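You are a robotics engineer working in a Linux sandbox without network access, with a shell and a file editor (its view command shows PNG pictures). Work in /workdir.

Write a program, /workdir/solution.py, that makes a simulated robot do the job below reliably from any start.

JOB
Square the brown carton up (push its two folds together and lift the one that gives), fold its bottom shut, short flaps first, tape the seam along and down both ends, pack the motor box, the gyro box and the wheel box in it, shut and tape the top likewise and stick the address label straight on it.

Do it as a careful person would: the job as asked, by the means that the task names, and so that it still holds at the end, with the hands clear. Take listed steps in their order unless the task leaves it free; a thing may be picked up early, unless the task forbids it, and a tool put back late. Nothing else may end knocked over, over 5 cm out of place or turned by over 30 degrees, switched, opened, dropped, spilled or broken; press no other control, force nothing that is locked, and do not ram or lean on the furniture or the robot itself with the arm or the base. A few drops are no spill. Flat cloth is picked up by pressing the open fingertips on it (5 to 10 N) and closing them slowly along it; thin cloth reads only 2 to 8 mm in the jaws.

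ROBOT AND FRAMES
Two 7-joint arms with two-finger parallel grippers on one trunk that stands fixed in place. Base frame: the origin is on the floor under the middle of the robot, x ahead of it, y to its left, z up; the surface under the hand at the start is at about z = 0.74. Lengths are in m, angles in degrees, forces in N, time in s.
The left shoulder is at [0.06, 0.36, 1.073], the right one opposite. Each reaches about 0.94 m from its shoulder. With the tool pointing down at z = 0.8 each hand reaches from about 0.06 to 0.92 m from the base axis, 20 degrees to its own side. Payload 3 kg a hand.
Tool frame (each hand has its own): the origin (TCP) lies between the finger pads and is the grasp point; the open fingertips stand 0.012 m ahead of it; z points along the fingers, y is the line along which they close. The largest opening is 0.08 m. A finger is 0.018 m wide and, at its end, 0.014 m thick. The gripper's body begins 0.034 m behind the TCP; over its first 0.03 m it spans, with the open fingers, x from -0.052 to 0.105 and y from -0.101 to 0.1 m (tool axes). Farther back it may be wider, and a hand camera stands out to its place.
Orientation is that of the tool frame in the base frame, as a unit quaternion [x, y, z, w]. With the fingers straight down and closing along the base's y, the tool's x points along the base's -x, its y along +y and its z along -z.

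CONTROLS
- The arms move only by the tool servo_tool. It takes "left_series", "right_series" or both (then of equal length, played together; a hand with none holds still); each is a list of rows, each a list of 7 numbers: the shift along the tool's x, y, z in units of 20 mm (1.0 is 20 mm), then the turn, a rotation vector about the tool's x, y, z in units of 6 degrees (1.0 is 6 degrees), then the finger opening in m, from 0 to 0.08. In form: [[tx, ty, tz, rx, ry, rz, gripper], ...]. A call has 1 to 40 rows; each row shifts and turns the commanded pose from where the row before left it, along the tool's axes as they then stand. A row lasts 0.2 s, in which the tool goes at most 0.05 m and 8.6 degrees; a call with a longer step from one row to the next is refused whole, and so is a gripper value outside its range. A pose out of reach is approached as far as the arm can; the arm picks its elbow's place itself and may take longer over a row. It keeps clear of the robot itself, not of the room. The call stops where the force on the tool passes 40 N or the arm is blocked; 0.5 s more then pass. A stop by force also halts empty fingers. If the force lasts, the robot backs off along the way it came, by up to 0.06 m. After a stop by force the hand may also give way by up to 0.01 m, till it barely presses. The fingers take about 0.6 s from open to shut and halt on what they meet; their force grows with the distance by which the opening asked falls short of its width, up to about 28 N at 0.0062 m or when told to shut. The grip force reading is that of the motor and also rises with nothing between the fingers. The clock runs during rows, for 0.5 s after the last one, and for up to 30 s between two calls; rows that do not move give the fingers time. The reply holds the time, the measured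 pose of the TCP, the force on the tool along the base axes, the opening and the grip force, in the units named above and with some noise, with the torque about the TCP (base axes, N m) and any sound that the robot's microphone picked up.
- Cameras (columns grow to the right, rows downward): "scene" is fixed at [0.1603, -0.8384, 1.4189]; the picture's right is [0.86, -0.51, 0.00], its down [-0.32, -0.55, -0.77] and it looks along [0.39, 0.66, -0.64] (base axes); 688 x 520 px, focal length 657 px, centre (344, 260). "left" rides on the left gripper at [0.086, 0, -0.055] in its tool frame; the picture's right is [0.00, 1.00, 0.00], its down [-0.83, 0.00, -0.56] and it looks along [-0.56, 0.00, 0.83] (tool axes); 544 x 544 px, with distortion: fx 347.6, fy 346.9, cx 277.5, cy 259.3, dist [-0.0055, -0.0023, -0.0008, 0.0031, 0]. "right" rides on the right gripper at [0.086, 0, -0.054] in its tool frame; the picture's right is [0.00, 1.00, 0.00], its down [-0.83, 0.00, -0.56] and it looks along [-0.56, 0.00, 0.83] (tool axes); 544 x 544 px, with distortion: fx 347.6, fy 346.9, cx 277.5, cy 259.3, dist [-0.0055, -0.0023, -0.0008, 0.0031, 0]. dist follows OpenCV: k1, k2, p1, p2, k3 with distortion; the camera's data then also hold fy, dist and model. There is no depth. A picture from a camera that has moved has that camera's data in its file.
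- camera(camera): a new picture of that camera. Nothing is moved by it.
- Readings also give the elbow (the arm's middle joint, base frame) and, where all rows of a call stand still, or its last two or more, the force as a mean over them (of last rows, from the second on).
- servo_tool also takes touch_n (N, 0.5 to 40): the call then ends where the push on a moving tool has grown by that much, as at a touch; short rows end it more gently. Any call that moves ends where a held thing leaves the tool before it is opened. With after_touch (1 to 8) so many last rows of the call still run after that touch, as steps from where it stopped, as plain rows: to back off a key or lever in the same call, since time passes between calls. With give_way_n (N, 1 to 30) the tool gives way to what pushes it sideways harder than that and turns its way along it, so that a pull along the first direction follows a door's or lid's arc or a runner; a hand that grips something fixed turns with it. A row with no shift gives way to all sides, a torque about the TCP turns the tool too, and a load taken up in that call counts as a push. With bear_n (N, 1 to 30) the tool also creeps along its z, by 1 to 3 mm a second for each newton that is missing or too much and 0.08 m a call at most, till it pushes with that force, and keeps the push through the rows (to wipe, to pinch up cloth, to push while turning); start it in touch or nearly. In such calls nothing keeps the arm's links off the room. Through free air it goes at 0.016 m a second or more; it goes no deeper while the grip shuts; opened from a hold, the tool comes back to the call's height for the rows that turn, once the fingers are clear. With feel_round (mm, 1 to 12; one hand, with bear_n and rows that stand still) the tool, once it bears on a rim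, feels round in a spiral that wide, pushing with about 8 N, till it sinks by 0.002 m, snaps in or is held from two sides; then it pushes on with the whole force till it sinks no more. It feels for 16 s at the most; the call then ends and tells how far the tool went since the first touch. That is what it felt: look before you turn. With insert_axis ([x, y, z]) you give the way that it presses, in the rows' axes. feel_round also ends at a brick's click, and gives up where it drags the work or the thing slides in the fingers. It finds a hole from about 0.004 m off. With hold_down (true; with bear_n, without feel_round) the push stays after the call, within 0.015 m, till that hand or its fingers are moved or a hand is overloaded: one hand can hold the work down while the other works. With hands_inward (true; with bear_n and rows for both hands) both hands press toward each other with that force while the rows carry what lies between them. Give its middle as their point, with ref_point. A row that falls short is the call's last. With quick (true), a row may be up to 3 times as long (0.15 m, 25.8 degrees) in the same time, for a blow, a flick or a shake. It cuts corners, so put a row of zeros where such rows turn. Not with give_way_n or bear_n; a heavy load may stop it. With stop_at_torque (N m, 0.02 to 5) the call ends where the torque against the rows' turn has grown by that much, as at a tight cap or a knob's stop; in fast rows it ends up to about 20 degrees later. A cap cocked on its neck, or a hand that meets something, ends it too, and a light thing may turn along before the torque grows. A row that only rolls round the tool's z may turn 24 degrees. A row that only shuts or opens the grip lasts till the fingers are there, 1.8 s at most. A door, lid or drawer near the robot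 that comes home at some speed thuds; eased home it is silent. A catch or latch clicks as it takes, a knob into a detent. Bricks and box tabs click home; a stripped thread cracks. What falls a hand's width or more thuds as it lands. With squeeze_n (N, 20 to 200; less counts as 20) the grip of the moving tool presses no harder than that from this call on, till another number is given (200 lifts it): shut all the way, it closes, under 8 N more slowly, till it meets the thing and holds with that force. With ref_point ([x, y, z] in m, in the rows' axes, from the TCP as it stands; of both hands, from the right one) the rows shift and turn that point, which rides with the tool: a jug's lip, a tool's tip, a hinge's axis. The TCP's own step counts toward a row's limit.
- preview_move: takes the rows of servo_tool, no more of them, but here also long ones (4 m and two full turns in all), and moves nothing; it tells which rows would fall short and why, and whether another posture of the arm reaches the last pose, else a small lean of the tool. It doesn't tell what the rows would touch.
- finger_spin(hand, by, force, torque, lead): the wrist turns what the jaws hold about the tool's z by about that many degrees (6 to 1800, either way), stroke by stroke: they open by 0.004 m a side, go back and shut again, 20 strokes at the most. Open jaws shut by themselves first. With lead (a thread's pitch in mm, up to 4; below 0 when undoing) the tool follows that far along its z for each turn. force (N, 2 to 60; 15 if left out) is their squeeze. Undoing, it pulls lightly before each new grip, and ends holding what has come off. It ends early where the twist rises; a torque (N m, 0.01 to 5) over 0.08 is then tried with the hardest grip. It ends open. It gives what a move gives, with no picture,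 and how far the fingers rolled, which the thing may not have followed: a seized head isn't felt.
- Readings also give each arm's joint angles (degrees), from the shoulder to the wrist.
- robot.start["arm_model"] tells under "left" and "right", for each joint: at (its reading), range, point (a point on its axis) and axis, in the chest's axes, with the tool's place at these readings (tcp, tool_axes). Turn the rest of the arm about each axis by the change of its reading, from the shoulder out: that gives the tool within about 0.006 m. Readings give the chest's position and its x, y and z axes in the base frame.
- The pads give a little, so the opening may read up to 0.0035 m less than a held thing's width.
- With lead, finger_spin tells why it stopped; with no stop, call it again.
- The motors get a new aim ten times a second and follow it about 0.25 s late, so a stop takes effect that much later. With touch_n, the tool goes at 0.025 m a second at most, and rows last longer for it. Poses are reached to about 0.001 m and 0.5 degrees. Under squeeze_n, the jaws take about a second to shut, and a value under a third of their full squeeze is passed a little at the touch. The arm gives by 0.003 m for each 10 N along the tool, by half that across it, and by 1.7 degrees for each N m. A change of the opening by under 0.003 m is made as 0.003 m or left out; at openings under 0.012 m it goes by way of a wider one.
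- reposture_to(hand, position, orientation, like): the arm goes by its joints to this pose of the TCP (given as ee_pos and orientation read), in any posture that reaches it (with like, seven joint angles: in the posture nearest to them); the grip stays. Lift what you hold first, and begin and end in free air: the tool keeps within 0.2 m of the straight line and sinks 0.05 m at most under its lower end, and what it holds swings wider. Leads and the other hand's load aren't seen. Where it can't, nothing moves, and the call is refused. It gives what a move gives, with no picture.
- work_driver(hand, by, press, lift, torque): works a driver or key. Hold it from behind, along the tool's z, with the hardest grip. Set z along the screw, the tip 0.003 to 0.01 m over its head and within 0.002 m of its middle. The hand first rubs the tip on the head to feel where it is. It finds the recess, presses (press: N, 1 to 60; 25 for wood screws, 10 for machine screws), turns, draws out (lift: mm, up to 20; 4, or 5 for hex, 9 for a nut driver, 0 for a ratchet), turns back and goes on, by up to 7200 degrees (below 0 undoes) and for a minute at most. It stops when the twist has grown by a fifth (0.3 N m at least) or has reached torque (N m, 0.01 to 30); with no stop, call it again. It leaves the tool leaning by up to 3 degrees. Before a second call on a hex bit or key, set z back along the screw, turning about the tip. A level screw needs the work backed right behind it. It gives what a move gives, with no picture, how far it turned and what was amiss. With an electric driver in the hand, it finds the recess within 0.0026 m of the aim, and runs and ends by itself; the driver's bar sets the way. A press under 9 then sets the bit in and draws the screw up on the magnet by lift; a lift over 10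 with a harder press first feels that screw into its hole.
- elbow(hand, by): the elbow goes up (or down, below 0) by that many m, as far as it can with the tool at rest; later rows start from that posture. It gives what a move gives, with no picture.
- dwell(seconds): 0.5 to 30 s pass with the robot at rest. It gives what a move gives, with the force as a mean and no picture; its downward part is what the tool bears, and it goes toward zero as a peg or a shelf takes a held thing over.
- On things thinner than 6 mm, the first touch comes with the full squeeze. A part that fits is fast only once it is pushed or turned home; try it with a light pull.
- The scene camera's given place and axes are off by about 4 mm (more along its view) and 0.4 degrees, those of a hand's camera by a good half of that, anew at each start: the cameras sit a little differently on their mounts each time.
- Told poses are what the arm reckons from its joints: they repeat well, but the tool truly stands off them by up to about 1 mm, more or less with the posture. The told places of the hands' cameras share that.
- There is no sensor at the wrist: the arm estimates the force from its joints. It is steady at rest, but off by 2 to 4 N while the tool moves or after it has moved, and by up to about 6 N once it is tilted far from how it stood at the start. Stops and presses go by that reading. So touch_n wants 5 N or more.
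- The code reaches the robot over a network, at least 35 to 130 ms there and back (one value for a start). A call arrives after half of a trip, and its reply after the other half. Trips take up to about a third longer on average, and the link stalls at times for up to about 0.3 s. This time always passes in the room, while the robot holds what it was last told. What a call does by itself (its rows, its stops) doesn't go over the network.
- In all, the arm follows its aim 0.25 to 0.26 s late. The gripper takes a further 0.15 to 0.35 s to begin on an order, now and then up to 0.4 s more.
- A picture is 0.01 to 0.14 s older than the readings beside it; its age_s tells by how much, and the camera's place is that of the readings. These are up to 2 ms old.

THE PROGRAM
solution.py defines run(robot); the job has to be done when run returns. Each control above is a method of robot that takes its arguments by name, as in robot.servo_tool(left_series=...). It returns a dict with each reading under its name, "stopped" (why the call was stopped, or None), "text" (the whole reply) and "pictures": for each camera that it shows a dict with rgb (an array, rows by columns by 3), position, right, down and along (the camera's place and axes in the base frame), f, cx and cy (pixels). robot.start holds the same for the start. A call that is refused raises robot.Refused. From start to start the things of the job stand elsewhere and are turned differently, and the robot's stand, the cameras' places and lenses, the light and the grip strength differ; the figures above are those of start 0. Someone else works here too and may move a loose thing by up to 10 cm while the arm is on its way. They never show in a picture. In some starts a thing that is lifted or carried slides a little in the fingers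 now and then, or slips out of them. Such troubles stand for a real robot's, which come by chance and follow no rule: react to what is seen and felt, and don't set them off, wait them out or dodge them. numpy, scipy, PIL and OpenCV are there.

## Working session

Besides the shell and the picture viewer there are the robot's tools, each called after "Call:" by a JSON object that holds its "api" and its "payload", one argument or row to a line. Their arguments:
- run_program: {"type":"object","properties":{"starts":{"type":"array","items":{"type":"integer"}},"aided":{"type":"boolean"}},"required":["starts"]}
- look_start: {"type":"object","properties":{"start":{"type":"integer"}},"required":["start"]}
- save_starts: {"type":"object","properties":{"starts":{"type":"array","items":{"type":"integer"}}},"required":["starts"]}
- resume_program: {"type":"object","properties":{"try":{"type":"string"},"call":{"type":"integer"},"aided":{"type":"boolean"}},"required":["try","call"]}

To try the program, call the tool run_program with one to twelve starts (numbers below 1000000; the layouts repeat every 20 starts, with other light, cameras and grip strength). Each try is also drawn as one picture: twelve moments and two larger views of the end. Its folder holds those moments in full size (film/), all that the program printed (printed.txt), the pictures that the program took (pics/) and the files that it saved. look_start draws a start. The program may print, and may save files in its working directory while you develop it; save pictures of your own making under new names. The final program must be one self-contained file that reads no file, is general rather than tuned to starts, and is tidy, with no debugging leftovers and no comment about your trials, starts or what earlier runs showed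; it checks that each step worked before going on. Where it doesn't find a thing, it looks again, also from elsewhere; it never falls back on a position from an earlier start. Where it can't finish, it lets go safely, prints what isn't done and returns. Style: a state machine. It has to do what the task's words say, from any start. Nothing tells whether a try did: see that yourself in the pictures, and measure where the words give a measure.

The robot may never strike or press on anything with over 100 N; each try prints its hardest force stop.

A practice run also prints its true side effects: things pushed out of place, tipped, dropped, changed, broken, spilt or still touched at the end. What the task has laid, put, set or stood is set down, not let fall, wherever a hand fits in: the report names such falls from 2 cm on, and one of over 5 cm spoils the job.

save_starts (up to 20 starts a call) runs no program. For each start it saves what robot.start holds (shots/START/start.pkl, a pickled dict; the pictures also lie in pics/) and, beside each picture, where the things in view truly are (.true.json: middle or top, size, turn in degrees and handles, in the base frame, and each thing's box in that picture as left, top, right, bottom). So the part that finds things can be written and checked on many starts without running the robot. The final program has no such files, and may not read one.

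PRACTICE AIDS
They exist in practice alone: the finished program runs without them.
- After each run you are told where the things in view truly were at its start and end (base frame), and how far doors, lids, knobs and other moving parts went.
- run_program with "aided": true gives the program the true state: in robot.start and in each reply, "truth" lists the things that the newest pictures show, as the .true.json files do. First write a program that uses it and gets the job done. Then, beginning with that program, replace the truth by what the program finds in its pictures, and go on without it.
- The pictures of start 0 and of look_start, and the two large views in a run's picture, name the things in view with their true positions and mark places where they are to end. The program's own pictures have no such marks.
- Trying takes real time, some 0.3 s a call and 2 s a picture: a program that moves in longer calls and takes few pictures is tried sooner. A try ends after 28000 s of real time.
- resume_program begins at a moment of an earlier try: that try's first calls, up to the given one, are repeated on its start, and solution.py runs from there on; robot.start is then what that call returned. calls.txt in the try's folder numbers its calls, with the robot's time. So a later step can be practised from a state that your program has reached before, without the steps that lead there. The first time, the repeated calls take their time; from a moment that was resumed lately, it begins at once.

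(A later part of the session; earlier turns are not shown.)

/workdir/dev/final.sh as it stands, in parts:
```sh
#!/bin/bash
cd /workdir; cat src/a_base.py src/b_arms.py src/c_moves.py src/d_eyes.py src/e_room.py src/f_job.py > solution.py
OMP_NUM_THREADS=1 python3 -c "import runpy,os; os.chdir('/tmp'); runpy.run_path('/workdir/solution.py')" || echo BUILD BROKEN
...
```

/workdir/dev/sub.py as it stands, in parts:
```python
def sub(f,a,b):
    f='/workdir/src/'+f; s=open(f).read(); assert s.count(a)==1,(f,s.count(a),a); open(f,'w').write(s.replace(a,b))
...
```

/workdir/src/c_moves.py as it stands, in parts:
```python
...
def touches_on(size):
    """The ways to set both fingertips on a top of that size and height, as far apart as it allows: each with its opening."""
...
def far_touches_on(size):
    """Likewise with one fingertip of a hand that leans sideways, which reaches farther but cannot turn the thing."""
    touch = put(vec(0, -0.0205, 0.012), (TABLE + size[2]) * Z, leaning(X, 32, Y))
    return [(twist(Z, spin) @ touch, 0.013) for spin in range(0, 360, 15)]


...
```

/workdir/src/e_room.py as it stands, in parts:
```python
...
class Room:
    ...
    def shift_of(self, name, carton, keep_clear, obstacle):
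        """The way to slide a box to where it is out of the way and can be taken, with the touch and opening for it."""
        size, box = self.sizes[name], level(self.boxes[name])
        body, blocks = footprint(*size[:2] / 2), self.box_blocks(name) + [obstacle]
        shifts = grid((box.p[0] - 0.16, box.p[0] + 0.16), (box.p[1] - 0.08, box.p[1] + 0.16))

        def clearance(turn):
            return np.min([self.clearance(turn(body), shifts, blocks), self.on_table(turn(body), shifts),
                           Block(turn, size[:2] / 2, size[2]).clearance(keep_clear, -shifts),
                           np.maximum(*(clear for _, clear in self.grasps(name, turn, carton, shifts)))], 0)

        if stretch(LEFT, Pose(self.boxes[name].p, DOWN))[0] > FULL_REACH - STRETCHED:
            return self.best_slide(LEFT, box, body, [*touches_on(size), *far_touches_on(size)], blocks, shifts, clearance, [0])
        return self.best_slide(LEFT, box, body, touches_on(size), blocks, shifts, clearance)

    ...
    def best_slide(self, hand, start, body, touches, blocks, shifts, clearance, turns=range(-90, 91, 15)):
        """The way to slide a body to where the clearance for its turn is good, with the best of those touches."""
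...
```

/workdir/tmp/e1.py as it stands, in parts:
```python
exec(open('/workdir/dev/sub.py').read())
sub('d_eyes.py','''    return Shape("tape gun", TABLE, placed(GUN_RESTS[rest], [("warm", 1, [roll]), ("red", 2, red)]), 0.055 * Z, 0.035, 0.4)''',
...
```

```bash
cd /workdir; python3 - <<'P'
exec(open('/workdir/dev/sub.py').read())
sub('e_room.py','''            return self.best_slide(LEFT, box, body, [*touches_on(size), *far_touches_on(size)], blocks, shifts, clearance, [0])
''','''            touches = [*touches_on(size), *far_touches_on(size)]
            return self.best_slide(LEFT, box, body, touches, blocks, shifts, clearance, turns=[0])
''')
P
bash dev/final.sh; cat src/c_moves.py
```

```text
unused: []
2257 lines; longest 125 ; over 130: 0

# ---------------------------------------------------------------- where the hands go
# Each function gives hand poses in the frame of the thing that is worked on.

NEAR_EDGE, FAR_EDGE = vec(0.009, 0, 0.012), vec(-0.009, 0, 0.012)  # of the fingertips, as from the camera
FINGER_WIDTH = 0.018
GUN_GRIP = Pose(0.017 * X, np.diag([-1.0, 1, -1]))
CLAMP_OPENING, HOLD_OPENING, GUN_OPENING, SHORT_OPENING = 0.03, 0.042, 0.05, 0.055
GRASP_SLACK = 0.02  # by which the jaws are wider than a box
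LIGHT_SQUEEZE, BOX_SQUEEZE, FULL_SQUEEZE = 20, 24, 200
FLAT_ANGLE, OVERBEND = 2, 131  # of the end walls: in the flat carton, and from where they spring back to square
FAR_LEAN = 5  # of the gun at the carton's far end


def leaning(push, degrees, camera):
    """Fingers down and tipped toward push; camera tells the side on which the camera rides."""
    return axes(push * sin(degrees) - Z * cos(degrees), camera)


def at(frame, beats):
    """Turns a list of {hand: pose in that frame} into {hand: list of poses in the base frame}."""
    return {hand: [frame @ beat[hand] for beat in beats] for hand in beats[0]}


def at_left_fold(x, z):
    return put(FAR_EDGE, vec(x, 0, z), leaning(X, 5, -X))


def at_right_fold(x, z):
    return put(NEAR_EDGE, vec(x, 0, z), leaning(-X, 20, -X))


def backstop(rise=0.0, back=0.0):
    """The left fingertips behind the flat carton's left fold."""
    return at_left_fold(-FLAT_LENGTH - 0.0075 - back, rise)


def riding(angle):
    """How far the carton slides away and the left hand rises, once the left wall leans on that hand's body."""
    ride, arm = 49.7, 0.0625
    leaned = max(angle, ride)
    return arm * (cos(ride) - cos(leaned)), arm * (sin(leaned) - sin(ride))


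def at_both_folds(angle, floor, gap=0.0, lift=0.0):
    """The left hand as a backstop and the right one leading its fold, while the end walls stand at that angle."""
    slide, rise = riding(angle)
    x = 0.138 + 2 * WIDTH * (cos(angle) - 1) + np.interp(angle, (8, 30), (0, 0.008)) + slide
    z = 0.0082 + 2 * WIDTH * (sin(angle) - sin(FLAT_ANGLE)) - np.interp(angle, (50, 60), (0, 0.002))
    return {LEFT: backstop(floor + rise), RIGHT: at_right_fold(x + gap, z + lift)}


def beside_both_folds(angle=FLAT_ANGLE, gap=0.0345):
    return at_both_folds(angle, 0.007, gap, 0.005 * ramp(angle, 10, 60))


def backing_off(rise):
    """The left hand's way from behind the fold, round the wall that leans on it."""
    return [{LEFT: backstop(rise + up, back)} for up, back in ((0, 0.02), (0.08, 0.03), (0.14, 0.03))]


def on_top_wall(angle, rise=0.0):
    """The left hand on the tube's upper wall and the right one at its corner, while the end walls stand at that angle."""
    x, z = 2 * WIDTH * cos(angle), 2 * WIDTH * sin(angle) + rise
    return {LEFT: at_left_fold(x - 0.079, z + 0.0045), RIGHT: at_right_fold(x + 0.063, z + 0.0015)}


def tube_hold(gap, rise=0.0):
    """Both hands from above on the end walls of the squared tube, which lies with its top flaps toward y.

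    They are rolled, so that the two fingertips of each bear at different heights and keep the walls upright.
    """
    reach = LENGTH + BOARD + gap
    return {LEFT: put(FAR_EDGE, vec(-reach, 0, 0.044 + rise), turned(X, 20) @ leaning(X, 22, -X)),
            RIGHT: put(NEAR_EDGE, vec(reach, 0, 0.044 + rise), turned(X, -20) @ leaning(-X, 22, -X))}


def tube_clamp(gap):
    """Both hands from the sides on the tube's end walls, rolled so that they can tip it a quarter turn."""
    down = Y * sin(55) - Z * cos(55)
    return {hand: put(NEAR_EDGE, vec(0, -0.018, 0.038) - inward * (LENGTH + BOARD + gap),
                      axes(inward * cos(18) + down * sin(18), inward))
            for hand, inward in ((LEFT, X), (RIGHT, -X))}


def flap_pinch(rise=0.0):
    """The right hand astride the upright right long flap."""
    return Pose(vec(0, -WIDTH - BOARD / 2, LONG_HINGE + FLAP - 0.016 + rise), DOWN)


def on_short_flaps(inside, height):
    """Each hand astride an end wall, its inner fingertip that far inside and above the hinge."""
    beat = {}
    for hand, inward in ((LEFT, X), (RIGHT, -X)):
        R = leaning(inward, 18, SIDE[hand] * Y) @ turned(Y, -18)
        finger = vec(0, math.copysign(SHORT_OPENING / 2, R[:, 1] @ inward), 0.012)
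        beat[hand] = put(finger, inward * (inside - LENGTH) + Z * (SHORT_HINGE + height), R)
    return beat


def on_long_flaps(angle, rise=0.0, out=0.0):
    """The fingertips on the outside of the long flaps, folded in by that angle."""
    beat = {}
    for hand in HANDS:
        inward = -SIDE[hand] * Y
        R = leaning(inward, 22, -inward)
        along, face = inward * sin(angle) + Z * cos(angle), Z * sin(angle) - inward * cos(angle)
        reach = FLAP * along + 0.019 * R[:, 2] if angle < -22 else 0.048 * along
        point = -inward * (WIDTH + out) + Z * (LONG_HINGE + rise) + reach + BOARD * face - SIDE[hand] * 0.02 * X
        beat[hand] = put(FAR_EDGE, point, R)
    return beat


def in_long_flaps(angle, rise=0.0):
    """The fingertips on the inside of the long flaps, folded in by that angle."""
    beat = {}
    for hand in HANDS:
        inward = -SIDE[hand] * Y
        point = (-inward * WIDTH + Z * (LONG_HINGE + rise) - SIDE[hand] * 0.02 * X
                 + 0.05 * (inward * sin(angle) + Z * cos(angle)))
        beat[hand] = put(NEAR_EDGE, point, leaning(inward, 20, -inward))
    return beat


def on_both_short_flaps(rise):
    """The left fingertips on both short flaps, out of the right long flap's sweep."""
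    return put(NEAR_EDGE, vec(0, 0.04, SHORT_HINGE + rise), leaning(-Y, 12, Y))


def box_grip(size, rise=0.0):
    """A hand on the box's upper rim, a little toward the end at which its camera rides."""
    return Pose(vec(-0.014, 0, size[2] / 2 + 0.003 + rise), DOWN)


def touches_on(size):
    """The ways to set both fingertips on a top of that size and height, as far apart as it allows: each with its opening."""
    top = (TABLE + size[2]) * Z
    for spin in range(0, 360, 30):
        room = min((size[0] - 0.018) / max(abs(sin(spin)), 0.1), (size[1] - 0.018) / max(abs(cos(spin)), 0.1))
        for touch in (put(0.012 * Z, top, DOWN), put(NEAR_EDGE, top, leaning(X, 18, -X))):
            yield twist(Z, spin) @ touch, room - 0.014


def far_touches_on(size):
    """Likewise with one fingertip of a hand that leans sideways, which reaches farther but cannot turn the thing."""
    touch = put(vec(0, -0.0205, 0.012), (TABLE + size[2]) * Z, leaning(X, 32, Y))
    return [(twist(Z, spin) @ touch, 0.013) for spin in range(0, 360, 15)]


def in_carton(end, height):
    """A hand between the short flaps, toward that end (1 is far, -1 near), its camera toward the other."""
    return Pose(vec(0.029 * end, 0, height), axes(-Z, -end * X))


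def across_seam(rise):
    """The left fingertips on both long flaps, near the robot's end, the wrist away from the right arm."""
    push = vec(cos(50), -sin(50), 0)
    return put(NEAR_EDGE, vec(-0.06, 0, LID + rise), leaning(push, 30, -push))


def across_far_end(rise):
    """The right fingertips on both long flaps alike, so that they don't turn the carton."""
    return put(NEAR_EDGE, vec(0.07, 0, LID + rise), leaning(-X, 30, -X))


def beside_seam(rise):
    """The left fingertips on the left edge of the lid, out of the gun's way."""
    return put(NEAR_EDGE, vec(-0.01, 0.058, LID + rise), leaning(-Y, 30, Y))


def gun_raised(gun, grip):
    """The hand's way while it raises the lying gun about its nose; held level, the gun would tip in the fingers."""
    way = [gun @ put(NOSE, NOSE, turned(vec(cos(30), sin(30), 0), angle)) @ grip for angle in range(0, 56, 5)]
    return way[:4] + [within_reach(RIGHT, pose) for pose in way[4:] + [way[-1].shifted(vec(-0.06, 0, 0.08))]]


def at_handle_end(rest):
    """The hand on the lying gun, such that the gun's plate faces the camera once it hangs there."""
    camera = -X if rest == "upright" else X
    return Pose(GUN_RESTS[rest](HANDLE_END) + 0.003 * Z, leaning(camera, 12, camera))


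def over_handle_end(ahead, rise, lean):
    return Pose(HANDLE_END + vec(ahead, 0, rise), leaning(-X, lean, -X))


def laying_down():
    """The hand's shifts while the gun, hanging by its handle's end, swings about its nose from the touch on."""
    length = NOSE[0] - HANDLE_END[0]
    return [length * vec(sin(10) - sin(angle), 0, cos(angle) - cos(10)) for angle in span(10, 45, 5)]


def gun_at(x, z, lean, skew=0.0):
    """The gun with its roller there, running toward the robot, its handle leaning back by that angle.

    The farther it leans, the more of the skew turns it to the left, about the roller's right end.
    """
    nose, roll = -Z * cos(lean) - X * sin(lean), X * cos(lean) - Z * sin(lean)
    R = turned(Z, skew * ramp(lean, -10, -45)) @ np.column_stack([nose, roll, np.cross(nose, roll)])
    return put(ROLLER + 0.025 * Z, vec(x, -0.025, z), R)


def close_stations(*stations):
    """Stations of (x, z, lean, lever) on the way through those, close enough to keep the roller on its line."""
    found = []
    for start, stop in zip(stations, stations[1:]):
        size = max(math.hypot(*(stop - start)[:2]) / 0.007, abs(stop[2] - start[2]) / 3, abs(stop[3] - start[3]) / 2, 1)
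        found += [start + share * (stop - start) for share in span(0, 1, 1 / size)]
    return found


def side_clamp(lean, gap):
    """Both hands on the long walls of the carton standing upright, leaning from above by that angle.

    With a lean below 0 they lean from below, and the fingertips' other edge bears.
    """
    beat = {}
    for hand in HANDS:
        inward = -SIDE[hand] * Y
        R = axes(inward * cos(lean) - Z * sin(lean), Z)
        edge, height = (NEAR_EDGE, 0.022) if lean >= 0 else (FAR_EDGE, 0.004)
        beat[hand] = put(edge, height * Z - inward * (WIDTH + BOARD + gap), R)
    return beat


CAMERA = Pose(vec(0.086, 0, -0.055), Rotation.from_matrix(
    np.column_stack([Y, vec(-0.828, 0, -0.561), vec(-0.561, 0, 0.828)])).as_matrix())


def viewpoint(target, bearing, elevation, distance):
    """The hand whose camera sees the target from that bearing, clear of its own fingers."""
    back = vec(cos(bearing), sin(bearing), 0)
    eye = target + distance * (back * cos(elevation) + Z * sin(elevation))
    along = -back * cos(elevation - 8) - Z * sin(elevation - 8)
    return Pose(eye, axes(along, np.cross(back, Z))) @ CAMERA.inverse()


def on_label(x, z, pitch):
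    """The left hand holding the label by the end from which the frame's x runs."""
    return Pose(vec(x, 0, z), axes(X * cos(pitch) - Z * sin(pitch), Y))


def label_press(x, z, lean=0):
    """The right fingertips side by side on the label, leaning away from the left hand."""
    return put(NEAR_EDGE if lean else 0.012 * Z, vec(x, 0, z), leaning(-X, lean, X))


def above(point, attempt=0):
    """A viewpoint over that point of the table; each further attempt looks from elsewhere."""
    bearing, elevation = ((180, 76), (150, 68), (210, 68))[attempt % 3]
    return viewpoint(vec(np.clip(point[0], 0.42, 0.7), point[1], TABLE), bearing, elevation, 0.42)


def around(pose, attempt=0):
    """Viewpoints for both hands, across opposite corners of the carton."""
    bearing = 65 + wrap(pose.yaw - 15, 90) + (0, -18, 18)[attempt % 3]
    return {hand: viewpoint(pose.p, bearing - 180 * (hand == RIGHT), 48, 0.33 + 0.03 * (attempt > 0)) for hand in HANDS}


def from_the_right(pose):
    """A viewpoint for the right hand while the left one is at the carton."""
    return viewpoint(pose.p, pose.yaw - 80, 50, 0.33)


def facing_ends(pose, attempt=0):
    """Viewpoints onto the lid with its far end and with its near end: for both hands, or the right one in turn."""
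    aside = (36, 28, 44)[attempt % 3]
    far_left, far_right, near = (viewpoint(pose.p, pose.yaw + by, 42, 0.37) for by in (aside, -aside, aside - 180))
    if apart(far_left, within_reach(LEFT, far_left)) < 0.04:
        return [{LEFT: far_left, RIGHT: near}]
    return [{RIGHT: far_right}, {RIGHT: near}]
```

Call:
{"api": "run_program", "payload": {
  "starts": [360,361,362,363,364,365,366,367,368,369]
}}

```text
start 360: the program ran to its end; ended at 989 s after 451 calls; force stops 0; side effects: none; picture: runs/165_start360/film.png
truly, at the start (base frame, m): brown carton middle [0.479, -0.247, 0.742], turned -110.0 degrees; motor box middle [0.318, -0.075, 0.758], turned 129.0 degrees; brown carton inside top [0.443, -0.234, 0.811], turned -110.0 degrees; gyro box middle [0.344, 0.023, 0.753], turned 149.0 degrees; wheel box middle [0.497, -0.043, 0.755], turned 80.0 degrees; address label middle [0.575, -0.051, 0.815], turned -88.0 degrees; label feeder middle [0.613, -0.049, 0.777], turned -88.0 degrees; brown carton back wall middle [0.433, -0.374, 0.75], turned to 178.0 degrees (shut 90.0, open 0.0); brown carton back top flap middle [0.507, -0.401, 0.75], turned to 0.0 degrees (shut 90.0, open 0.0); brown carton back bottom flap middle [0.358, -0.347, 0.75], turned to 0.0 degrees (shut 90.0, open 0.0); red tape gun middle [0.544, -0.534, 0.769], turned -4.0 degrees; brown carton left bottom flap middle [0.418, -0.195, 0.748], turned to 0.0 degrees (shut 90.0, open 0.0); brown carton left wall middle [0.488, -0.221, 0.748], turned to 2.0 degrees (shut 90.0, open 0.0); brown carton front bottom flap middle [0.405, -0.22, 0.742], turned to 0.0 degrees (shut 90.0, open 0.0); brown carton front top flap middle [0.553, -0.274, 0.742], turned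 to 0.0 degrees (shut 90.0, open 0.0); brown carton left top flap middle [0.559, -0.247, 0.748], turned to 0.0 degrees (shut 90.0, open 0.0)
truly, at the end (base frame, m): brown carton middle [0.452, -0.207, 0.786], turned 30.0 degrees; address label middle [0.47, -0.24, 0.833], turned -59.0 degrees; red tape gun middle [0.539, -0.53, 0.769], turned -3.0 degrees; brown carton left top flap middle [0.433, -0.297, 0.827], turned to 89.9 degrees (shut 90.0, open 0.0); brown carton back top flap middle [0.506, -0.296, 0.831], turned to 89.9 degrees (shut 90.0, open 0.0); brown carton left wall middle [0.403, -0.315, 0.786], turned to 88.7 degrees (shut 90.0, open 0.0); brown carton back wall middle [0.523, -0.326, 0.786], turned to 91.3 degrees (shut 90.0, open 0.0); new propeller middle [0.449, -0.71, 0.765], turned 0.0 degrees; brown carton front top flap middle [0.469, -0.237, 0.831], turned to 90.2 degrees (shut 90.0, open 0.0); brown carton right top flap middle [0.542, -0.237, 0.827], turned to 89.9 degrees (shut 90.0, open 0.0); brown carton right wall middle [0.572, -0.219, 0.786], turned to 88.7 degrees (shut 90.0, open 0.0); thick washer middle [0.354, -0.802, 0.751], turned 90.0 degrees
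truly, parts that move: brown carton back wall turns from 90 (shut) to 0 (open) degrees: 178 at the start, 45.7 to 178 on the way, 91.3 at the end; brown carton back top flap turns from 90 (shut) to 0 (open) degrees: 0 at the start, -84.4 to 90.4 on the way, 89.9 at the end; brown carton back bottom flap turns from 90 (shut) to 0 (open) degrees: 0 at the start, -1.6 to 90.4 on the way, 90 at the end; brown carton left bottom flap turns from 90 (shut) to 0 (open) degrees: 0 at the start, 0 to 156 on the way, 89.7 at the end; brown carton left wall turns from 90 (shut) to 0 (open) degrees: 2 at the start, 2 to 134.3 on the way, 88.7 at the end; brown carton front bottom flap turns from 90 (shut) to 0 (open) degrees: 0 at the start, 0 to 90.5 on the way, 90 at the end; brown carton front top flap turns from 90 (shut) to 0 (open) degrees: 0 at the start, -85 to 90.4 on the way, 90.2 at the end; brown carton left top flap turns from 90 (shut) to 0 (open) degrees: 0 at the start, 0 to 99.8 on the way, 89.9 at the end
The job is done.

start 361: the program ran to its end; ended at 967 s after 451 calls; force stops 0; side effects: none; picture: runs/165_start361/film.png
truly, at the start (base frame, m): brown carton middle [0.47, -0.267, 0.742], turned -1.0 degrees; motor box middle [0.328, -0.058, 0.758], turned 0.0 degrees; brown carton inside top [0.469, -0.306, 0.811], turned -1.0 degrees; gyro box middle [0.294, 0.057, 0.753], turned -123.0 degrees; wheel box middle [0.472, -0.012, 0.755], turned -122.0 degrees; address label middle [0.593, -0.069, 0.815], turned -91.0 degrees; brown carton left bottom flap middle [0.441, -0.342, 0.748], turned to 0.0 degrees (shut 90.0, open 0.0); brown carton front bottom flap middle [0.468, -0.346, 0.742], turned to 0.0 degrees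 (shut 90.0, open 0.0); brown carton left wall middle [0.442, -0.267, 0.748], turned to 2.0 degrees (shut 90.0, open 0.0); red tape gun middle [0.541, -0.554, 0.769], turned 10.0 degrees; brown carton back bottom flap middle [0.603, -0.349, 0.75], turned to 0.0 degrees (shut 90.0, open 0.0); label feeder middle [0.631, -0.069, 0.777], turned -91.0 degrees; brown carton left top flap middle [0.443, -0.192, 0.748], turned to 0.0 degrees (shut 90.0, open 0.0); brown carton right bottom flap middle [0.631, -0.345, 0.744], turned to -0.0 degrees (shut 90.0, open 0.0); brown carton front top flap middle [0.471, -0.188, 0.742], turned to 0.0 degrees (shut 90.0, open 0.0); brown carton back wall middle [0.605, -0.27, 0.75], turned to 178.0 degrees (shut 90.0, open 0.0)
truly, at the end (base frame, m): brown carton middle [0.464, -0.209, 0.786], turned 28.0 degrees; address label middle [0.479, -0.244, 0.833], turned -61.0 degrees; red tape gun middle [0.529, -0.553, 0.769], turned 10.0 degrees; brown carton left top flap middle [0.443, -0.298, 0.827], turned to 89.9 degrees (shut 90.0, open 0.0); brown carton back top flap middle [0.517, -0.299, 0.831], turned to 89.9 degrees (shut 90.0, open 0.0); brown carton left wall middle [0.414, -0.315, 0.786], turned to 88.5 degrees (shut 90.0, open 0.0); brown carton back wall middle [0.533, -0.329, 0.786], turned to 91.5 degrees (shut 90.0, open 0.0); new propeller middle [0.449, -0.71, 0.765], turned 0.0 degrees; brown carton front top flap middle [0.481, -0.239, 0.831], turned to 90.2 degrees (shut 90.0, open 0.0); brown carton right top flap middle [0.554, -0.24, 0.827], turned to 89.9 degrees (shut 90.0, open 0.0); thick washer middle [0.354, -0.802, 0.751], turned 90.0 degrees; brown carton right wall middle [0.584, -0.223, 0.786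], turned to 88.5 degrees (shut 90.0, open 0.0)
truly, parts that move: brown carton left bottom flap turns from 90 (shut) to 0 (open) degrees: 0 at the start, 0 to 157.4 on the way, 89.7 at the end; brown carton front bottom flap turns from 90 (shut) to 0 (open) degrees: 0 at the start, 0 to 90.5 on the way, 90 at the end; brown carton left wall turns from 90 (shut) to 0 (open) degrees: 2 at the start, 2 to 133.9 on the way, 88.5 at the end; brown carton back bottom flap turns from 90 (shut) to 0 (open) degrees: 0 at the start, -1.6 to 90.4 on the way, 90 at the end; brown carton left top flap turns from 90 (shut) to 0 (open) degrees: 0 at the start, 0 to 103.8 on the way, 89.9 at the end; brown carton right bottom flap turns from 90 (shut) to 0 (open) degrees: -0 at the start, -0 to 151.5 on the way, 89.7 at the end; brown carton front top flap turns from 90 (shut) to 0 (open) degrees: 0 at the start, -84.2 to 90.4 on the way, 90.2 at the end; brown carton back wall turns from 90 (shut) to 0 (open) degrees: 178 at the start, 46.1 to 178 on the way, 91.5 at the end
The job is done.

start 362: the program ran to its end; ended at 991 s after 458 calls; force stops 0; side effects: none; picture: runs/165_start362/film.png
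truly, at the start (base frame, m): brown carton middle [0.539, -0.096, 0.742], turned -80.0 degrees; motor box middle [0.446, 0.088, 0.758], turned 33.0 degrees; brown carton inside top [0.501, -0.103, 0.811], turned -80.0 degrees; gyro box middle [0.455, 0.21, 0.753], turned 88.0 degrees; wheel box middle [0.644, 0.141, 0.755], turned 132.0 degrees; address label middle [0.699, 0.009, 0.815], turned -102.0 degrees; brown carton back top flap middle [0.641, -0.214, 0.75], turned to 0.0 degrees (shut 90.0, open 0.0); brown carton back wall middle [0.563, -0.229, 0.75], turned to 178.0 degrees (shut 90.0, open 0.0); red tape gun middle [0.566, -0.394, 0.769], turned 18.0 degrees; brown carton back bottom flap middle [0.486, -0.243, 0.75], turned to 0.0 degrees (shut 90.0, open 0.0); brown carton right bottom flap middle [0.495, -0.269, 0.744], turned to -0.0 degrees (shut 90.0, open 0.0); brown carton front top flap middle [0.617, -0.082, 0.742], turned to 0.0 degrees (shut 90.0, open 0.0); brown carton left top flap middle [0.608, -0.055, 0.748], turned to 0.0 degrees (shut 90.0, open 0.0); brown carton left wall middle [0.534, -0.069, 0.748], turned to 2.0 degrees (shut 90.0, open 0.0); carton leaflet middle [0.926, -0.155, 0.873], turned -91.0 degrees; label feeder middle [0.736, 0.001, 0.777], turned -102.0 degrees
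truly, at the end (base frame, m): brown carton middle [0.474, -0.068, 0.786], turned 13.0 degrees; address label middle [0.481, -0.101, 0.833], turned -77.0 degrees; new propeller middle [0.549, -0.56, 0.765], turned 0.0 degrees; thick washer middle [0.454, -0.652, 0.751], turned 90.0 degrees; knurled nut middle [0.454, -0.704, 0.753], turned 90.0 degrees; red tape gun middle [0.572, -0.389, 0.769], turned 18.0 degrees; spinner cone middle [0.454, -0.764, 0.771], turned 90.0 degrees; brown carton front top flap middle [0.481, -0.101, 0.831], turned to 90.2 degrees (shut 90.0, open 0.0); brown carton back top flap middle [0.499, -0.169, 0.831], turned to 89.9 degrees (shut 90.0, open 0.0); brown carton back wall middle [0.507, -0.202, 0.786], turned to 91.4 degrees (shut 90.0, open 0.0)
truly, parts that move: brown carton back top flap turns from 90 (shut) to 0 (open) degrees: 0 at the start, -83.8 to 90.4 on the way, 89.9 at the end; brown carton back wall turns from 90 (shut) to 0 (open) degrees: 178 at the start, 46.6 to 178 on the way, 91.4 at the end; brown carton back bottom flap turns from 90 (shut) to 0 (open) degrees: 0 at the start, -1.6 to 90.5 on the way, 90 at the end; brown carton right bottom flap turns from 90 (shut) to 0 (open) degrees: -0 at the start, -0 to 157.2 on the way, 89.7 at the end; brown carton front top flap turns from 90 (shut) to 0 (open) degrees: 0 at the start, -84.5 to 90.4 on the way, 90.2 at the end; brown carton left top flap turns from 90 (shut) to 0 (open) degrees: 0 at the start, 0 to 102.1 on the way, 89.9 at the end; brown carton left wall turns from 90 (shut) to 0 (open) degrees: 2 at the start, 2 to 133.4 on the way, 88.6 at the end; brown carton left bottom flap turns from 90 (shut) to 0 (open) degrees: 0 at the start, 0 to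 156.2 on the way, 89.7 at the end
The job is done.

start 363: the program ran to its end; ended at 1006 s after 466 calls; force stops 0; side effects: none; picture: runs/165_start363/film.png
truly, at the start (base frame, m): brown carton middle [0.412, -0.197, 0.742], turned -111.0 degrees; motor box middle [0.349, -0.014, 0.758], turned 5.0 degrees; brown carton inside top [0.376, -0.184, 0.811], turned -111.0 degrees; gyro box middle [0.351, 0.104, 0.753], turned -38.0 degrees; wheel box middle [0.46, 0.068, 0.755], turned 69.0 degrees; address label middle [0.558, -0.007, 0.815], turned -116.0 degrees; brown carton back top flap middle [0.438, -0.352, 0.75], turned to 0.0 degrees (shut 90.0, open 0.0); brown carton back wall middle [0.364, -0.324, 0.75], turned to 178.0 degrees (shut 90.0, open 0.0); label feeder middle [0.592, -0.024, 0.777], turned -116.0 degrees; brown carton front top flap middle [0.486, -0.225, 0.742], turned to 0.0 degrees (shut 90.0, open 0.0); brown carton back bottom flap middle [0.29, -0.295, 0.75], turned to 0.0 degrees (shut 90.0, open 0.0); brown carton left top flap middle [0.492, -0.198, 0.748], turned to 0.0 degrees (shut 90.0, open 0.0); brown carton left wall middle [0.422, -0.172, 0.748], turned to 2.0 degrees (shut 90.0, open 0.0); red tape gun middle [0.437, -0.499, 0.769], turned -7.0 degrees; brown carton front bottom flap middle [0.338, -0.169, 0.742], turned to 0.0 degrees (shut 90.0, open 0.0); brown carton left bottom flap middle [0.351, -0.145, 0.748], turned to 0.0 degrees (shut 90.0, open 0.0)
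truly, at the end (base frame, m): brown carton middle [0.454, -0.188, 0.786], turned 29.0 degrees; address label middle [0.471, -0.221, 0.833], turned -60.0 degrees; red tape gun middle [0.431, -0.496, 0.769], turned -7.0 degrees; new propeller middle [0.449, -0.66, 0.765], turned 0.0 degrees; brown carton left top flap middle [0.434, -0.277, 0.827], turned to 89.8 degrees (shut 90.0, open 0.0); brown carton back top flap middle [0.507, -0.278, 0.831], turned to 89.9 degrees (shut 90.0, open 0.0); brown carton back wall middle [0.524, -0.308, 0.786], turned to 91.5 degrees (shut 90.0, open 0.0); brown carton left wall middle [0.404, -0.295, 0.786], turned to 88.5 degrees (shut 90.0, open 0.0); brown carton front top flap middle [0.471, -0.218, 0.831], turned to 90.2 degrees (shut 90.0, open 0.0); brown carton right top flap middle [0.544, -0.218, 0.827], turned to 89.8 degrees (shut 90.0, open 0.0); thick washer middle [0.354, -0.752, 0.751], turned 90.0 degrees; label feeder middle [0.591, -0.023, 0.777], turned -116.0 degrees; knurled nut middle [0.354, -0.804, 0.753], turned 90.0 degrees
truly, parts that move: brown carton back top flap turns from 90 (shut) to 0 (open) degrees: 0 at the start, -84.6 to 90.4 on the way, 89.9 at the end; brown carton back wall turns from 90 (shut) to 0 (open) degrees: 178 at the start, 45.3 to 178 on the way, 91.5 at the end; brown carton front top flap turns from 90 (shut) to 0 (open) degrees: 0 at the start, -83 to 90.4 on the way, 90.2 at the end; brown carton back bottom flap turns from 90 (shut) to 0 (open) degrees: 0 at the start, -1.5 to 90.4 on the way, 90 at the end; brown carton left top flap turns from 90 (shut) to 0 (open) degrees: 0 at the start, 0 to 99.4 on the way, 89.8 at the end; brown carton left wall turns from 90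 (shut) to 0 (open) degrees: 2 at the start, 2 to 134.7 on the way, 88.5 at the end; brown carton front bottom flap turns from 90 (shut) to 0 (open) degrees: 0 at the start, 0 to 90.4 on the way, 90 at the end; brown carton left bottom flap turns from 90 (shut) to 0 (open) degrees: 0 at the start, 0 to 155.9 on the way, 89.7 at the end
The job is done.

start 364: the program ran to its end; ended at 1559 s after 735 calls; force stops 2, the hardest at 65 N; side effects: none; picture: runs/165_start364/film.png
truly, at the start (base frame, m): brown carton middle [0.567, -0.225, 0.742], turned 3.0 degrees; motor box middle [0.533, 0.113, 0.758], turned 100.0 degrees; brown carton inside top [0.569, -0.263, 0.811], turned 3.0 degrees; gyro box middle [0.774, 0.15, 0.753], turned 80.0 degrees; wheel box middle [0.549, -0.043, 0.755], turned -82.0 degrees; address label middle [0.743, 0.023, 0.815], turned -113.0 degrees; brown carton left bottom flap middle [0.543, -0.301, 0.748], turned to 0.0 degrees (shut 90.0, open 0.0); brown carton front bottom flap middle [0.571, -0.304, 0.742], turned to 0.0 degrees (shut 90.0, open 0.0); brown carton left wall middle [0.539, -0.226, 0.748], turned to 2.0 degrees (shut 90.0, open 0.0); brown carton left top flap middle [0.535, -0.151, 0.748], turned to 0.0 degrees (shut 90.0, open 0.0); brown carton front top flap middle [0.563, -0.146, 0.742], turned to 0.0 degrees (shut 90.0, open 0.0); red tape gun middle [0.668, -0.449, 0.769], turned 16.0 degrees; brown carton back bottom flap middle [0.706, -0.297, 0.75], turned to 0.0 degrees (shut 90.0, open 0.0); brown carton back wall middle [0.702, -0.218, 0.75], turned to 178.0 degrees (shut 90.0, open 0.0); new propeller middle [0.599, -0.61, 0.765], turned 0.0 degrees
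truly, at the end (base frame, m): brown carton middle [0.568, -0.096, 0.786], turned 12.0 degrees; address label middle [0.575, -0.131, 0.833], turned -78.0 degrees; new propeller middle [0.599, -0.61, 0.765], turned 0.0 degrees; thick washer middle [0.504, -0.702, 0.751], turned 90.0 degrees; red tape gun middle [0.658, -0.45, 0.769], turned 15.0 degrees; knurled nut middle [0.504, -0.754, 0.753], turned 90.0 degrees; spinner cone middle [0.504, -0.814, 0.771], turned 90.0 degrees; brown carton left top flap middle [0.523, -0.176, 0.827], turned to 89.8 degrees (shut 90.0, open 0.0); brown carton back top flap middle [0.593, -0.197, 0.831], turned to 89.8 degrees (shut 90.0, open 0.0); brown carton back wall middle [0.6, -0.231, 0.786], turned to 91.4 degrees (shut 90.0, open 0.0); brown carton left wall middle [0.489, -0.184, 0.786], turned to 88.6 degrees (shut 90.0, open 0.0)
truly, parts that move: brown carton left bottom flap turns from 90 (shut) to 0 (open) degrees: 0 at the start, 0 to 154.5 on the way, 89.7 at the end; brown carton front bottom flap turns from 90 (shut) to 0 (open) degrees: 0 at the start, 0 to 90.4 on the way, 90 at the end; brown carton left wall turns from 90 (shut) to 0 (open) degrees: 2 at the start, 2 to 133.9 on the way, 88.6 at the end; brown carton left top flap turns from 90 (shut) to 0 (open) degrees: 0 at the start, 0 to 99 on the way, 89.8 at the end; brown carton front top flap turns from 90 (shut) to 0 (open) degrees: 0 at the start, -84 to 90.4 on the way, 90.1 at the end; brown carton back bottom flap turns from 90 (shut) to 0 (open) degrees: 0 at the start, -1.6 to 90.4 on the way, 90 at the end; brown carton back wall turns from 90 (shut) to 0 (open) degrees: 178 at the start, 46.1 to 178 on the way, 91.4 at the end; brown carton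 back top flap turns from 90 (shut) to 0 (open) degrees: 0 at the start, -84.7 to 90.4 on the way, 89.8 at the end
tape: the tape gun has tipped in the fingers
check_tape: the tape does not hold the seam from end to end
tape: the tape did not stick
put_gun_back: a move was stopped in row 14 (right hand): the force on the tool passed its limit at 40 N
put_gun_back: a thing has slipped out of the fingers
put_gun_back: the tape gun was not found
find_gun: a thing has slipped out of the fingers
check_tape: the tape does not hold the seam from end to end
The job is done.

start 365: the program ran to its end; ended at 973 s after 451 calls; force stops 0; side effects: none; picture: runs/165_start365/film.png
truly, at the start (base frame, m): motor box middle [0.421, 0.07, 0.758], turned 76.0 degrees; brown carton inside top [0.485, -0.072, 0.811], turned -90.0 degrees; gyro box middle [0.385, 0.201, 0.753], turned 51.0 degrees; wheel box middle [0.554, 0.21, 0.755], turned -134.0 degrees; address label middle [0.647, 0.13, 0.815], turned -90.0 degrees; brown carton back top flap middle [0.603, -0.207, 0.75], turned to 0.0 degrees (shut 90.0, open 0.0); brown carton back wall middle [0.524, -0.207, 0.75], turned to 178.0 degrees (shut 90.0, open 0.0); brown carton right top flap middle [0.599, -0.235, 0.744], turned to -0.0 degrees (shut 90.0, open 0.0); brown carton right wall middle [0.524, -0.235, 0.744], turned to 2.0 degrees (shut 90.0, open 0.0); brown carton back bottom flap middle [0.445, -0.207, 0.75], turned to 0.0 degrees (shut 90.0, open 0.0); brown carton right bottom flap middle [0.449, -0.235, 0.744], turned to -0.0 degrees (shut 90.0, open 0.0); brown carton front top flap middle [0.603, -0.072, 0.742], turned to 0.0 degrees (shut 90.0, open 0.0); brown carton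 left top flap middle [0.599, -0.045, 0.748], turned to 0.0 degrees (shut 90.0, open 0.0); brown carton left wall middle [0.524, -0.045, 0.748], turned to 2.0 degrees (shut 90.0, open 0.0); red tape gun middle [0.553, -0.426, 0.769], turned 2.0 degrees; brown carton front bottom flap middle [0.445, -0.072, 0.742], turned to 0.0 degrees (shut 90.0, open 0.0)
truly, at the end (base frame, m): brown carton middle [0.492, -0.072, 0.786], turned 21.0 degrees; address label middle [0.504, -0.106, 0.833], turned -67.0 degrees; new propeller middle [0.549, -0.56, 0.765], turned 0.0 degrees; thick washer middle [0.454, -0.652, 0.751], turned 90.0 degrees; red tape gun middle [0.564, -0.421, 0.769], turned 3.0 degrees; knurled nut middle [0.454, -0.704, 0.753], turned 90.0 degrees; spinner cone middle [0.454, -0.764, 0.771], turned 90.0 degrees; label feeder middle [0.685, 0.13, 0.777], turned -90.0 degrees; brown carton front top flap middle [0.505, -0.104, 0.831], turned to 90.2 degrees (shut 90.0, open 0.0); brown carton back top flap middle [0.533, -0.168, 0.831], turned to 89.9 degrees (shut 90.0, open 0.0); brown carton left top flap middle [0.461, -0.158, 0.827], turned to 89.8 degrees (shut 90.0, open 0.0); brown carton back wall middle [0.546, -0.2, 0.786], turned to 91.3 degrees (shut 90.0, open 0.0)
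truly, parts that move: brown carton back top flap turns from 90 (shut) to 0 (open) degrees: 0 at the start, -83.9 to 90.4 on the way, 89.9 at the end; brown carton back wall turns from 90 (shut) to 0 (open) degrees: 178 at the start, 46.6 to 178 on the way, 91.3 at the end; brown carton right top flap turns from 90 (shut) to 0 (open) degrees: -0 at the start, -0 to 100.8 on the way, 89.8 at the end; brown carton right wall turns from 90 (shut) to 0 (open) degrees: 2 at the start, 2 to 133.4 on the way, 88.7 at the end; brown carton back bottom flap turns from 90 (shut) to 0 (open) degrees: 0 at the start, -1.6 to 90.4 on the way, 90 at the end; brown carton right bottom flap turns from 90 (shut) to 0 (open) degrees: -0 at the start, -0 to 153.5 on the way, 89.7 at the end; brown carton front top flap turns from 90 (shut) to 0 (open) degrees: 0 at the start, -84.7 to 90.4 on the way, 90.2 at the end; brown carton left top flap turns from 90 (shut) to 0 (open) degrees: 0 at the start, 0 to 103.9 on the way, 89.8 at the end
The job is done.

start 366: the program ran to its end; ended at 1002 s after 463 calls; force stops 0; side effects: none; picture: runs/165_start366/film.png
truly, at the start (base frame, m): brown carton middle [0.498, -0.112, 0.742], turned -95.0 degrees; motor box middle [0.377, 0.095, 0.758], turned -157.0 degrees; brown carton inside top [0.46, -0.108, 0.811], turned -95.0 degrees; gyro box middle [0.496, 0.084, 0.753], turned 31.0 degrees; wheel box middle [0.512, 0.195, 0.755], turned -133.0 degrees; address label middle [0.63, 0.109, 0.815], turned -59.0 degrees; label feeder middle [0.663, 0.128, 0.777], turned -59.0 degrees; brown carton back top flap middle [0.564, -0.253, 0.75], turned to 0.0 degrees (shut 90.0, open 0.0); brown carton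 right top flap middle [0.558, -0.28, 0.744], turned to -0.0 degrees (shut 90.0, open 0.0); brown carton back wall middle [0.486, -0.246, 0.75], turned to 178.0 degrees (shut 90.0, open 0.0); brown carton right wall middle [0.483, -0.274, 0.744], turned to 2.0 degrees (shut 90.0, open 0.0); red tape gun middle [0.59, -0.449, 0.769], turned -9.0 degrees; brown carton front top flap middle [0.577, -0.119, 0.742], turned to 0.0 degrees (shut 90.0, open 0.0); brown carton left top flap middle [0.576, -0.091, 0.748], turned to 0.0 degrees (shut 90.0, open 0.0); brown carton back bottom flap middle [0.407, -0.238, 0.75], turned to 0.0 degrees (shut 90.0, open 0.0); brown carton right bottom flap middle [0.408, -0.266, 0.744], turned to -0.0 degrees (shut 90.0, open 0.0)
truly, at the end (base frame, m): brown carton middle [0.5, -0.099, 0.786], turned 17.0 degrees; address label middle [0.51, -0.134, 0.833], turned -72.0 degrees; new propeller middle [0.499, -0.56, 0.765], turned 0.0 degrees; thick washer middle [0.404, -0.652, 0.751], turned 90.0 degrees; red tape gun middle [0.589, -0.446, 0.769], turned -9.0 degrees; knurled nut middle [0.404, -0.704, 0.753], turned 90.0 degrees; label feeder middle [0.663, 0.128, 0.777], turned -59.0 degrees; spinner cone middle [0.404, -0.764, 0.771], turned 90.0 degrees; brown carton back top flap middle [0.533, -0.198, 0.831], turned to 89.9 degrees (shut 90.0, open 0.0); brown carton left top flap middle [0.461, -0.182, 0.827], turned to 89.8 degrees (shut 90.0, open 0.0); brown carton back wall middle [0.543, -0.231, 0.786], turned to 91.5 degrees (shut 90.0, open 0.0); brown carton left wall middle [0.429, -0.193, 0.786], turned to 88.5 degrees (shut 90.0, open 0.0)
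truly, parts that move: brown carton back top flap turns from 90 (shut) to 0 (open) degrees: 0 at the start, -84.6 to 90.4 on the way, 89.9 at the end; brown carton right top flap turns from 90 (shut) to 0 (open) degrees: -0 at the start, -0 to 102.1 on the way, 89.8 at the end; brown carton back wall turns from 90 (shut) to 0 (open) degrees: 178 at the start, 46.1 to 178 on the way, 91.5 at the end; brown carton right wall turns from 90 (shut) to 0 (open) degrees: 2 at the start, 2 to 133.9 on the way, 88.5 at the end; brown carton front top flap turns from 90 (shut) to 0 (open) degrees: 0 at the start, -84.9 to 90.4 on the way, 90.2 at the end; brown carton left top flap turns from 90 (shut) to 0 (open) degrees: 0 at the start, 0 to 100.3 on the way, 89.8 at the end; brown carton back bottom flap turns from 90 (shut) to 0 (open) degrees: 0 at the start, -1.7 to 90.4 on the way, 90 at the end; brown carton right bottom flap turns from 90 (shut) to 0 (open) degrees: -0 at the start, -0 to 154.5 on the way, 89.7 at the end
The job is done.

start 367: the program ran to its end; ended at 1192 s after 575 calls; force stops 0; side effects: none; picture: runs/165_start367/film.png
truly, at the start (base frame, m): motor box middle [0.399, 0.09, 0.758], turned -112.0 degrees; brown carton inside top [0.456, -0.182, 0.811], turned -34.0 degrees; gyro box middle [0.395, 0.19, 0.753], turned -49.0 degrees; wheel box middle [0.516, 0.189, 0.755], turned 9.0 degrees; address label middle [0.607, 0.17, 0.815], turned -90.0 degrees; label feeder middle [0.645, 0.17, 0.777], turned -90.0 degrees; brown carton back bottom flap middle [0.546, -0.29, 0.75], turned to 0.0 degrees (shut 90.0, open 0.0); red tape gun middle [0.508, -0.439, 0.769], turned 9.0 degrees; brown carton back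 wall middle [0.59, -0.224, 0.75], turned to 178.0 degrees (shut 90.0, open 0.0); brown carton front bottom flap middle [0.434, -0.216, 0.742], turned to 0.0 degrees (shut 90.0, open 0.0); brown carton left bottom flap middle [0.413, -0.197, 0.748], turned to 0.0 degrees (shut 90.0, open 0.0); yellow video lead middle [0.68, 0.525, 0.743]; brown carton left wall middle [0.454, -0.134, 0.748], turned to 2.0 degrees (shut 90.0, open 0.0); brown carton back top flap middle [0.633, -0.158, 0.75], turned to 0.0 degrees (shut 90.0, open 0.0); yellow video plug middle [0.797, 0.502, 0.746], turned -90.0 degrees; brown carton front top flap middle [0.521, -0.084, 0.742], turned to 0.0 degrees (shut 90.0, open 0.0)
truly, at the end (base frame, m): brown carton middle [0.528, -0.076, 0.786], turned 18.0 degrees; address label middle [0.54, -0.113, 0.833], turned -71.0 degrees; new propeller middle [0.499, -0.56, 0.765], turned 0.0 degrees; red tape gun middle [0.495, -0.439, 0.769], turned 11.0 degrees; thick washer middle [0.404, -0.652, 0.751], turned 90.0 degrees; label feeder middle [0.645, 0.17, 0.777], turned -90.0 degrees; knurled nut middle [0.404, -0.704, 0.753], turned 90.0 degrees; spinner cone middle [0.404, -0.764, 0.771], turned 90.0 degrees; brown carton front top flap middle [0.538, -0.109, 0.831], turned to 90.2 degrees (shut 90.0, open 0.0); brown carton back top flap middle [0.563, -0.175, 0.831], turned to 89.9 degrees (shut 90.0, open 0.0); brown carton back wall middle [0.573, -0.207, 0.786], turned to 91.4 degrees (shut 90.0, open 0.0)
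truly, parts that move: brown carton back bottom flap turns from 90 (shut) to 0 (open) degrees: 0 at the start, -1.6 to 90.5 on the way, 90 at the end; brown carton back wall turns from 90 (shut) to 0 (open) degrees: 178 at the start, 45.6 to 178 on the way, 91.4 at the end; brown carton front bottom flap turns from 90 (shut) to 0 (open) degrees: 0 at the start, 0 to 90.7 on the way, 90 at the end; brown carton left bottom flap turns from 90 (shut) to 0 (open) degrees: 0 at the start, 0 to 155 on the way, 89.7 at the end; brown carton left wall turns from 90 (shut) to 0 (open) degrees: 2 at the start, 2 to 134.4 on the way, 88.6 at the end; brown carton back top flap turns from 90 (shut) to 0 (open) degrees: 0 at the start, -86.2 to 90.4 on the way, 89.9 at the end; brown carton front top flap turns from 90 (shut) to 0 (open) degrees: 0 at the start, -84.4 to 90.4 on the way, 90.2 at the end; brown carton left top flap turns from 90 (shut) to 0 (open) degrees: 0 at the start, 0 to 100.4 on the way, 89.9 at the end
tape: the tape did not stick
check_tape: the tape does not hold the seam from end to end
tape: the tape did not stick
check_tape: the tape does not hold the seam from end to end
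The job is done.

start 368: the program ran to its end; ended at 970 s after 449 calls; force stops 0; side effects: none; picture: runs/165_start368/film.png
truly, at the start (base frame, m): brown carton middle [0.568, -0.171, 0.742], turned -94.0 degrees; motor box middle [0.57, -0.021, 0.758], turned -176.0 degrees; brown carton inside top [0.529, -0.168, 0.811], turned -94.0 degrees; gyro box middle [0.449, 0.086, 0.753], turned -58.0 degrees; wheel box middle [0.548, 0.073, 0.755], turned 148.0 degrees; address label middle [0.68, 0.056, 0.815], turned -82.0 degrees; brown carton back bottom flap middle [0.478, -0.299, 0.75], turned to 0.0 degrees (shut 90.0, open 0.0); brown carton front bottom flap middle [0.489, -0.165, 0.742], turned to 0.0 degrees (shut 90.0, open 0.0); brown carton left bottom flap middle [0.495, -0.138, 0.748], turned to 0.0 degrees (shut 90.0, open 0.0); brown carton right bottom flap middle [0.48, -0.327, 0.744], turned to -0.0 degrees (shut 90.0, open 0.0); brown carton back wall middle [0.557, -0.305, 0.75], turned to 178.0 degrees (shut 90.0, open 0.0); label feeder middle [0.717, 0.061, 0.777], turned -82.0 degrees; brown carton left wall middle [0.57, -0.143, 0.748], turned to 2.0 degrees (shut 90.0, open 0.0); brown carton right wall middle [0.555, -0.333, 0.744], turned to 2.0 degrees (shut 90.0, open 0.0); brown carton back top flap middle [0.636, -0.312, 0.75], turned to 0.0 degrees (shut 90.0, open 0.0); brown carton front top flap middle [0.647, -0.177, 0.742], turned to 0.0 degrees (shut 90.0, open 0.0)
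truly, at the end (base frame, m): brown carton middle [0.538, -0.151, 0.786], turned 12.0 degrees; address label middle [0.548, -0.185, 0.833], turned -78.0 degrees; red tape gun middle [0.578, -0.506, 0.769], turned 14.0 degrees; new propeller middle [0.549, -0.66, 0.765], turned 0.0 degrees; brown carton back top flap middle [0.562, -0.252, 0.831], turned to 89.9 degrees (shut 90.0, open 0.0); brown carton left top flap middle [0.492, -0.23, 0.827], turned to 89.8 degrees (shut 90.0, open 0.0); brown carton back wall middle [0.569, -0.286, 0.786], turned to 91.5 degrees (shut 90.0, open 0.0); thick washer middle [0.454, -0.752, 0.751], turned 90.0 degrees; brown carton left wall middle [0.459, -0.238, 0.786], turned to 88.5 degrees (shut 90.0, open 0.0); brown carton front top flap middle [0.545, -0.184, 0.831], turned to 90.2 degrees (shut 90.0, open 0.0); knurled nut middle [0.454, -0.804, 0.753], turned 90.0 degrees; brown carton right top flap middle [0.615, -0.206, 0.827], turned to 89.8 degrees (shut 90.0, open 0.0); label feeder middle [0.717, 0.061, 0.777], turned -82.0 degrees
truly, parts that move: brown carton back bottom flap turns from 90 (shut) to 0 (open) degrees: 0 at the start, -1.5 to 90.4 on the way, 90 at the end; brown carton front bottom flap turns from 90 (shut) to 0 (open) degrees: 0 at the start, 0 to 90.5 on the way, 90 at the end; brown carton left bottom flap turns from 90 (shut) to 0 (open) degrees: 0 at the start, 0 to 156.6 on the way, 89.7 at the end; brown carton right bottom flap turns from 90 (shut) to 0 (open) degrees: -0 at the start, -0 to 152 on the way, 89.7 at the end; brown carton back wall turns from 90 (shut) to 0 (open) degrees: 178 at the start, 46.2 to 178 on the way, 91.5 at the end; brown carton left wall turns from 90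 (shut) to 0 (open) degrees: 2 at the start, 2 to 133.8 on the way, 88.5 at the end; brown carton right wall turns from 90 (shut) to 0 (open) degrees: 2 at the start, 2 to 133.8 on the way, 88.5 at the end; brown carton back top flap turns from 90 (shut) to 0 (open) degrees: 0 at the start, -86.2 to 90.4 on the way, 89.9 at the end
The job is done.

start 369: the program ran to its end; ended at 1077 s after 495 calls; force stops 1, the hardest at 40 N; side effects: none; picture: runs/165_start369/film.png
truly, at the start (base frame, m): brown carton middle [0.391, -0.061, 0.742], turned -82.0 degrees; motor box middle [0.33, 0.179, 0.758], turned -30.0 degrees; brown carton inside top [0.353, -0.067, 0.811], turned -82.0 degrees; gyro box middle [0.378, 0.26, 0.753], turned 171.0 degrees; wheel box middle [0.455, 0.127, 0.755], turned 27.0 degrees; address label middle [0.579, 0.188, 0.815], turned -115.0 degrees; brown carton back top flap middle [0.487, -0.185, 0.75], turned to 0.0 degrees (shut 90.0, open 0.0); brown carton right top flap middle [0.487, -0.213, 0.744], turned to -0.0 degrees (shut 90.0, open 0.0); red tape gun middle [0.54, -0.335, 0.769], turned 1.0 degrees; brown carton back wall middle [0.409, -0.195, 0.75], turned to 178.0 degrees (shut 90.0, open 0.0); brown carton front top flap middle [0.469, -0.051, 0.742], turned to 0.0 degrees (shut 90.0, open 0.0); brown carton right wall middle [0.412, -0.223, 0.744], turned to 2.0 degrees (shut 90.0, open 0.0); brown carton left top flap middle [0.462, -0.024, 0.748], turned to 0.0 degrees (shut 90.0, open 0.0); carton leaflet middle [0.809, -0.067, 0.873], turned -90.0 degrees; brown carton left wall middle [0.387, -0.034, 0.748], turned to 2.0 degrees (shut 90.0, open 0.0); label feeder middle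 [0.613, 0.172, 0.777], turned -115.0 degrees
truly, at the end (base frame, m): brown carton middle [0.448, 0.004, 0.786], turned 26.0 degrees; address label middle [0.466, -0.027, 0.833], turned -64.0 degrees; new propeller middle [0.449, -0.51, 0.765], turned 0.0 degrees; thick washer middle [0.354, -0.602, 0.751], turned 90.0 degrees; label feeder middle [0.613, 0.172, 0.777], turned -115.0 degrees; knurled nut middle [0.354, -0.654, 0.753], turned 90.0 degrees; brown carton front top flap middle [0.463, -0.027, 0.831], turned to 90.2 degrees (shut 90.0, open 0.0); spinner cone middle [0.354, -0.714, 0.771], turned 90.0 degrees; red tape gun middle [0.527, -0.335, 0.769], turned 1.0 degrees; brown carton right top flap middle [0.537, -0.031, 0.827], turned to 89.9 degrees (shut 90.0, open 0.0); brown carton right wall middle [0.567, -0.016, 0.786], turned to 88.5 degrees (shut 90.0, open 0.0); brown carton left top flap middle [0.424, -0.085, 0.827], turned to 89.8 degrees (shut 90.0, open 0.0); brown carton back top flap middle [0.497, -0.089, 0.831], turned to 89.9 degrees (shut 90.0, open 0.0); broken propeller middle [0.671, -0.673, 0.745], turned -82.0 degrees
truly, parts that move: brown carton back top flap turns from 90 (shut) to 0 (open) degrees: 0 at the start, -84.8 to 90.4 on the way, 89.9 at the end; brown carton right top flap turns from 90 (shut) to 0 (open) degrees: -0 at the start, -0 to 102.1 on the way, 89.9 at the end; brown carton back wall turns from 90 (shut) to 0 (open) degrees: 178 at the start, 46.5 to 178 on the way, 91.5 at the end; brown carton front top flap turns from 90 (shut) to 0 (open) degrees: 0 at the start, -84.4 to 90.4 on the way, 90.2 at the end; brown carton right wall turns from 90 (shut) to 0 (open) degrees: 2 at the start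, 2 to 133.5 on the way, 88.5 at the end; brown carton left top flap turns from 90 (shut) to 0 (open) degrees: 0 at the start, 0 to 101.2 on the way, 89.8 at the end; brown carton left wall turns from 90 (shut) to 0 (open) degrees: 2 at the start, 2 to 133.5 on the way, 88.5 at the end; brown carton right bottom flap turns from 90 (shut) to 0 (open) degrees: -0 at the start, -0 to 153.6 on the way, 89.7 at the end
pack: a thing has slipped out of the fingers
The job is done.
```

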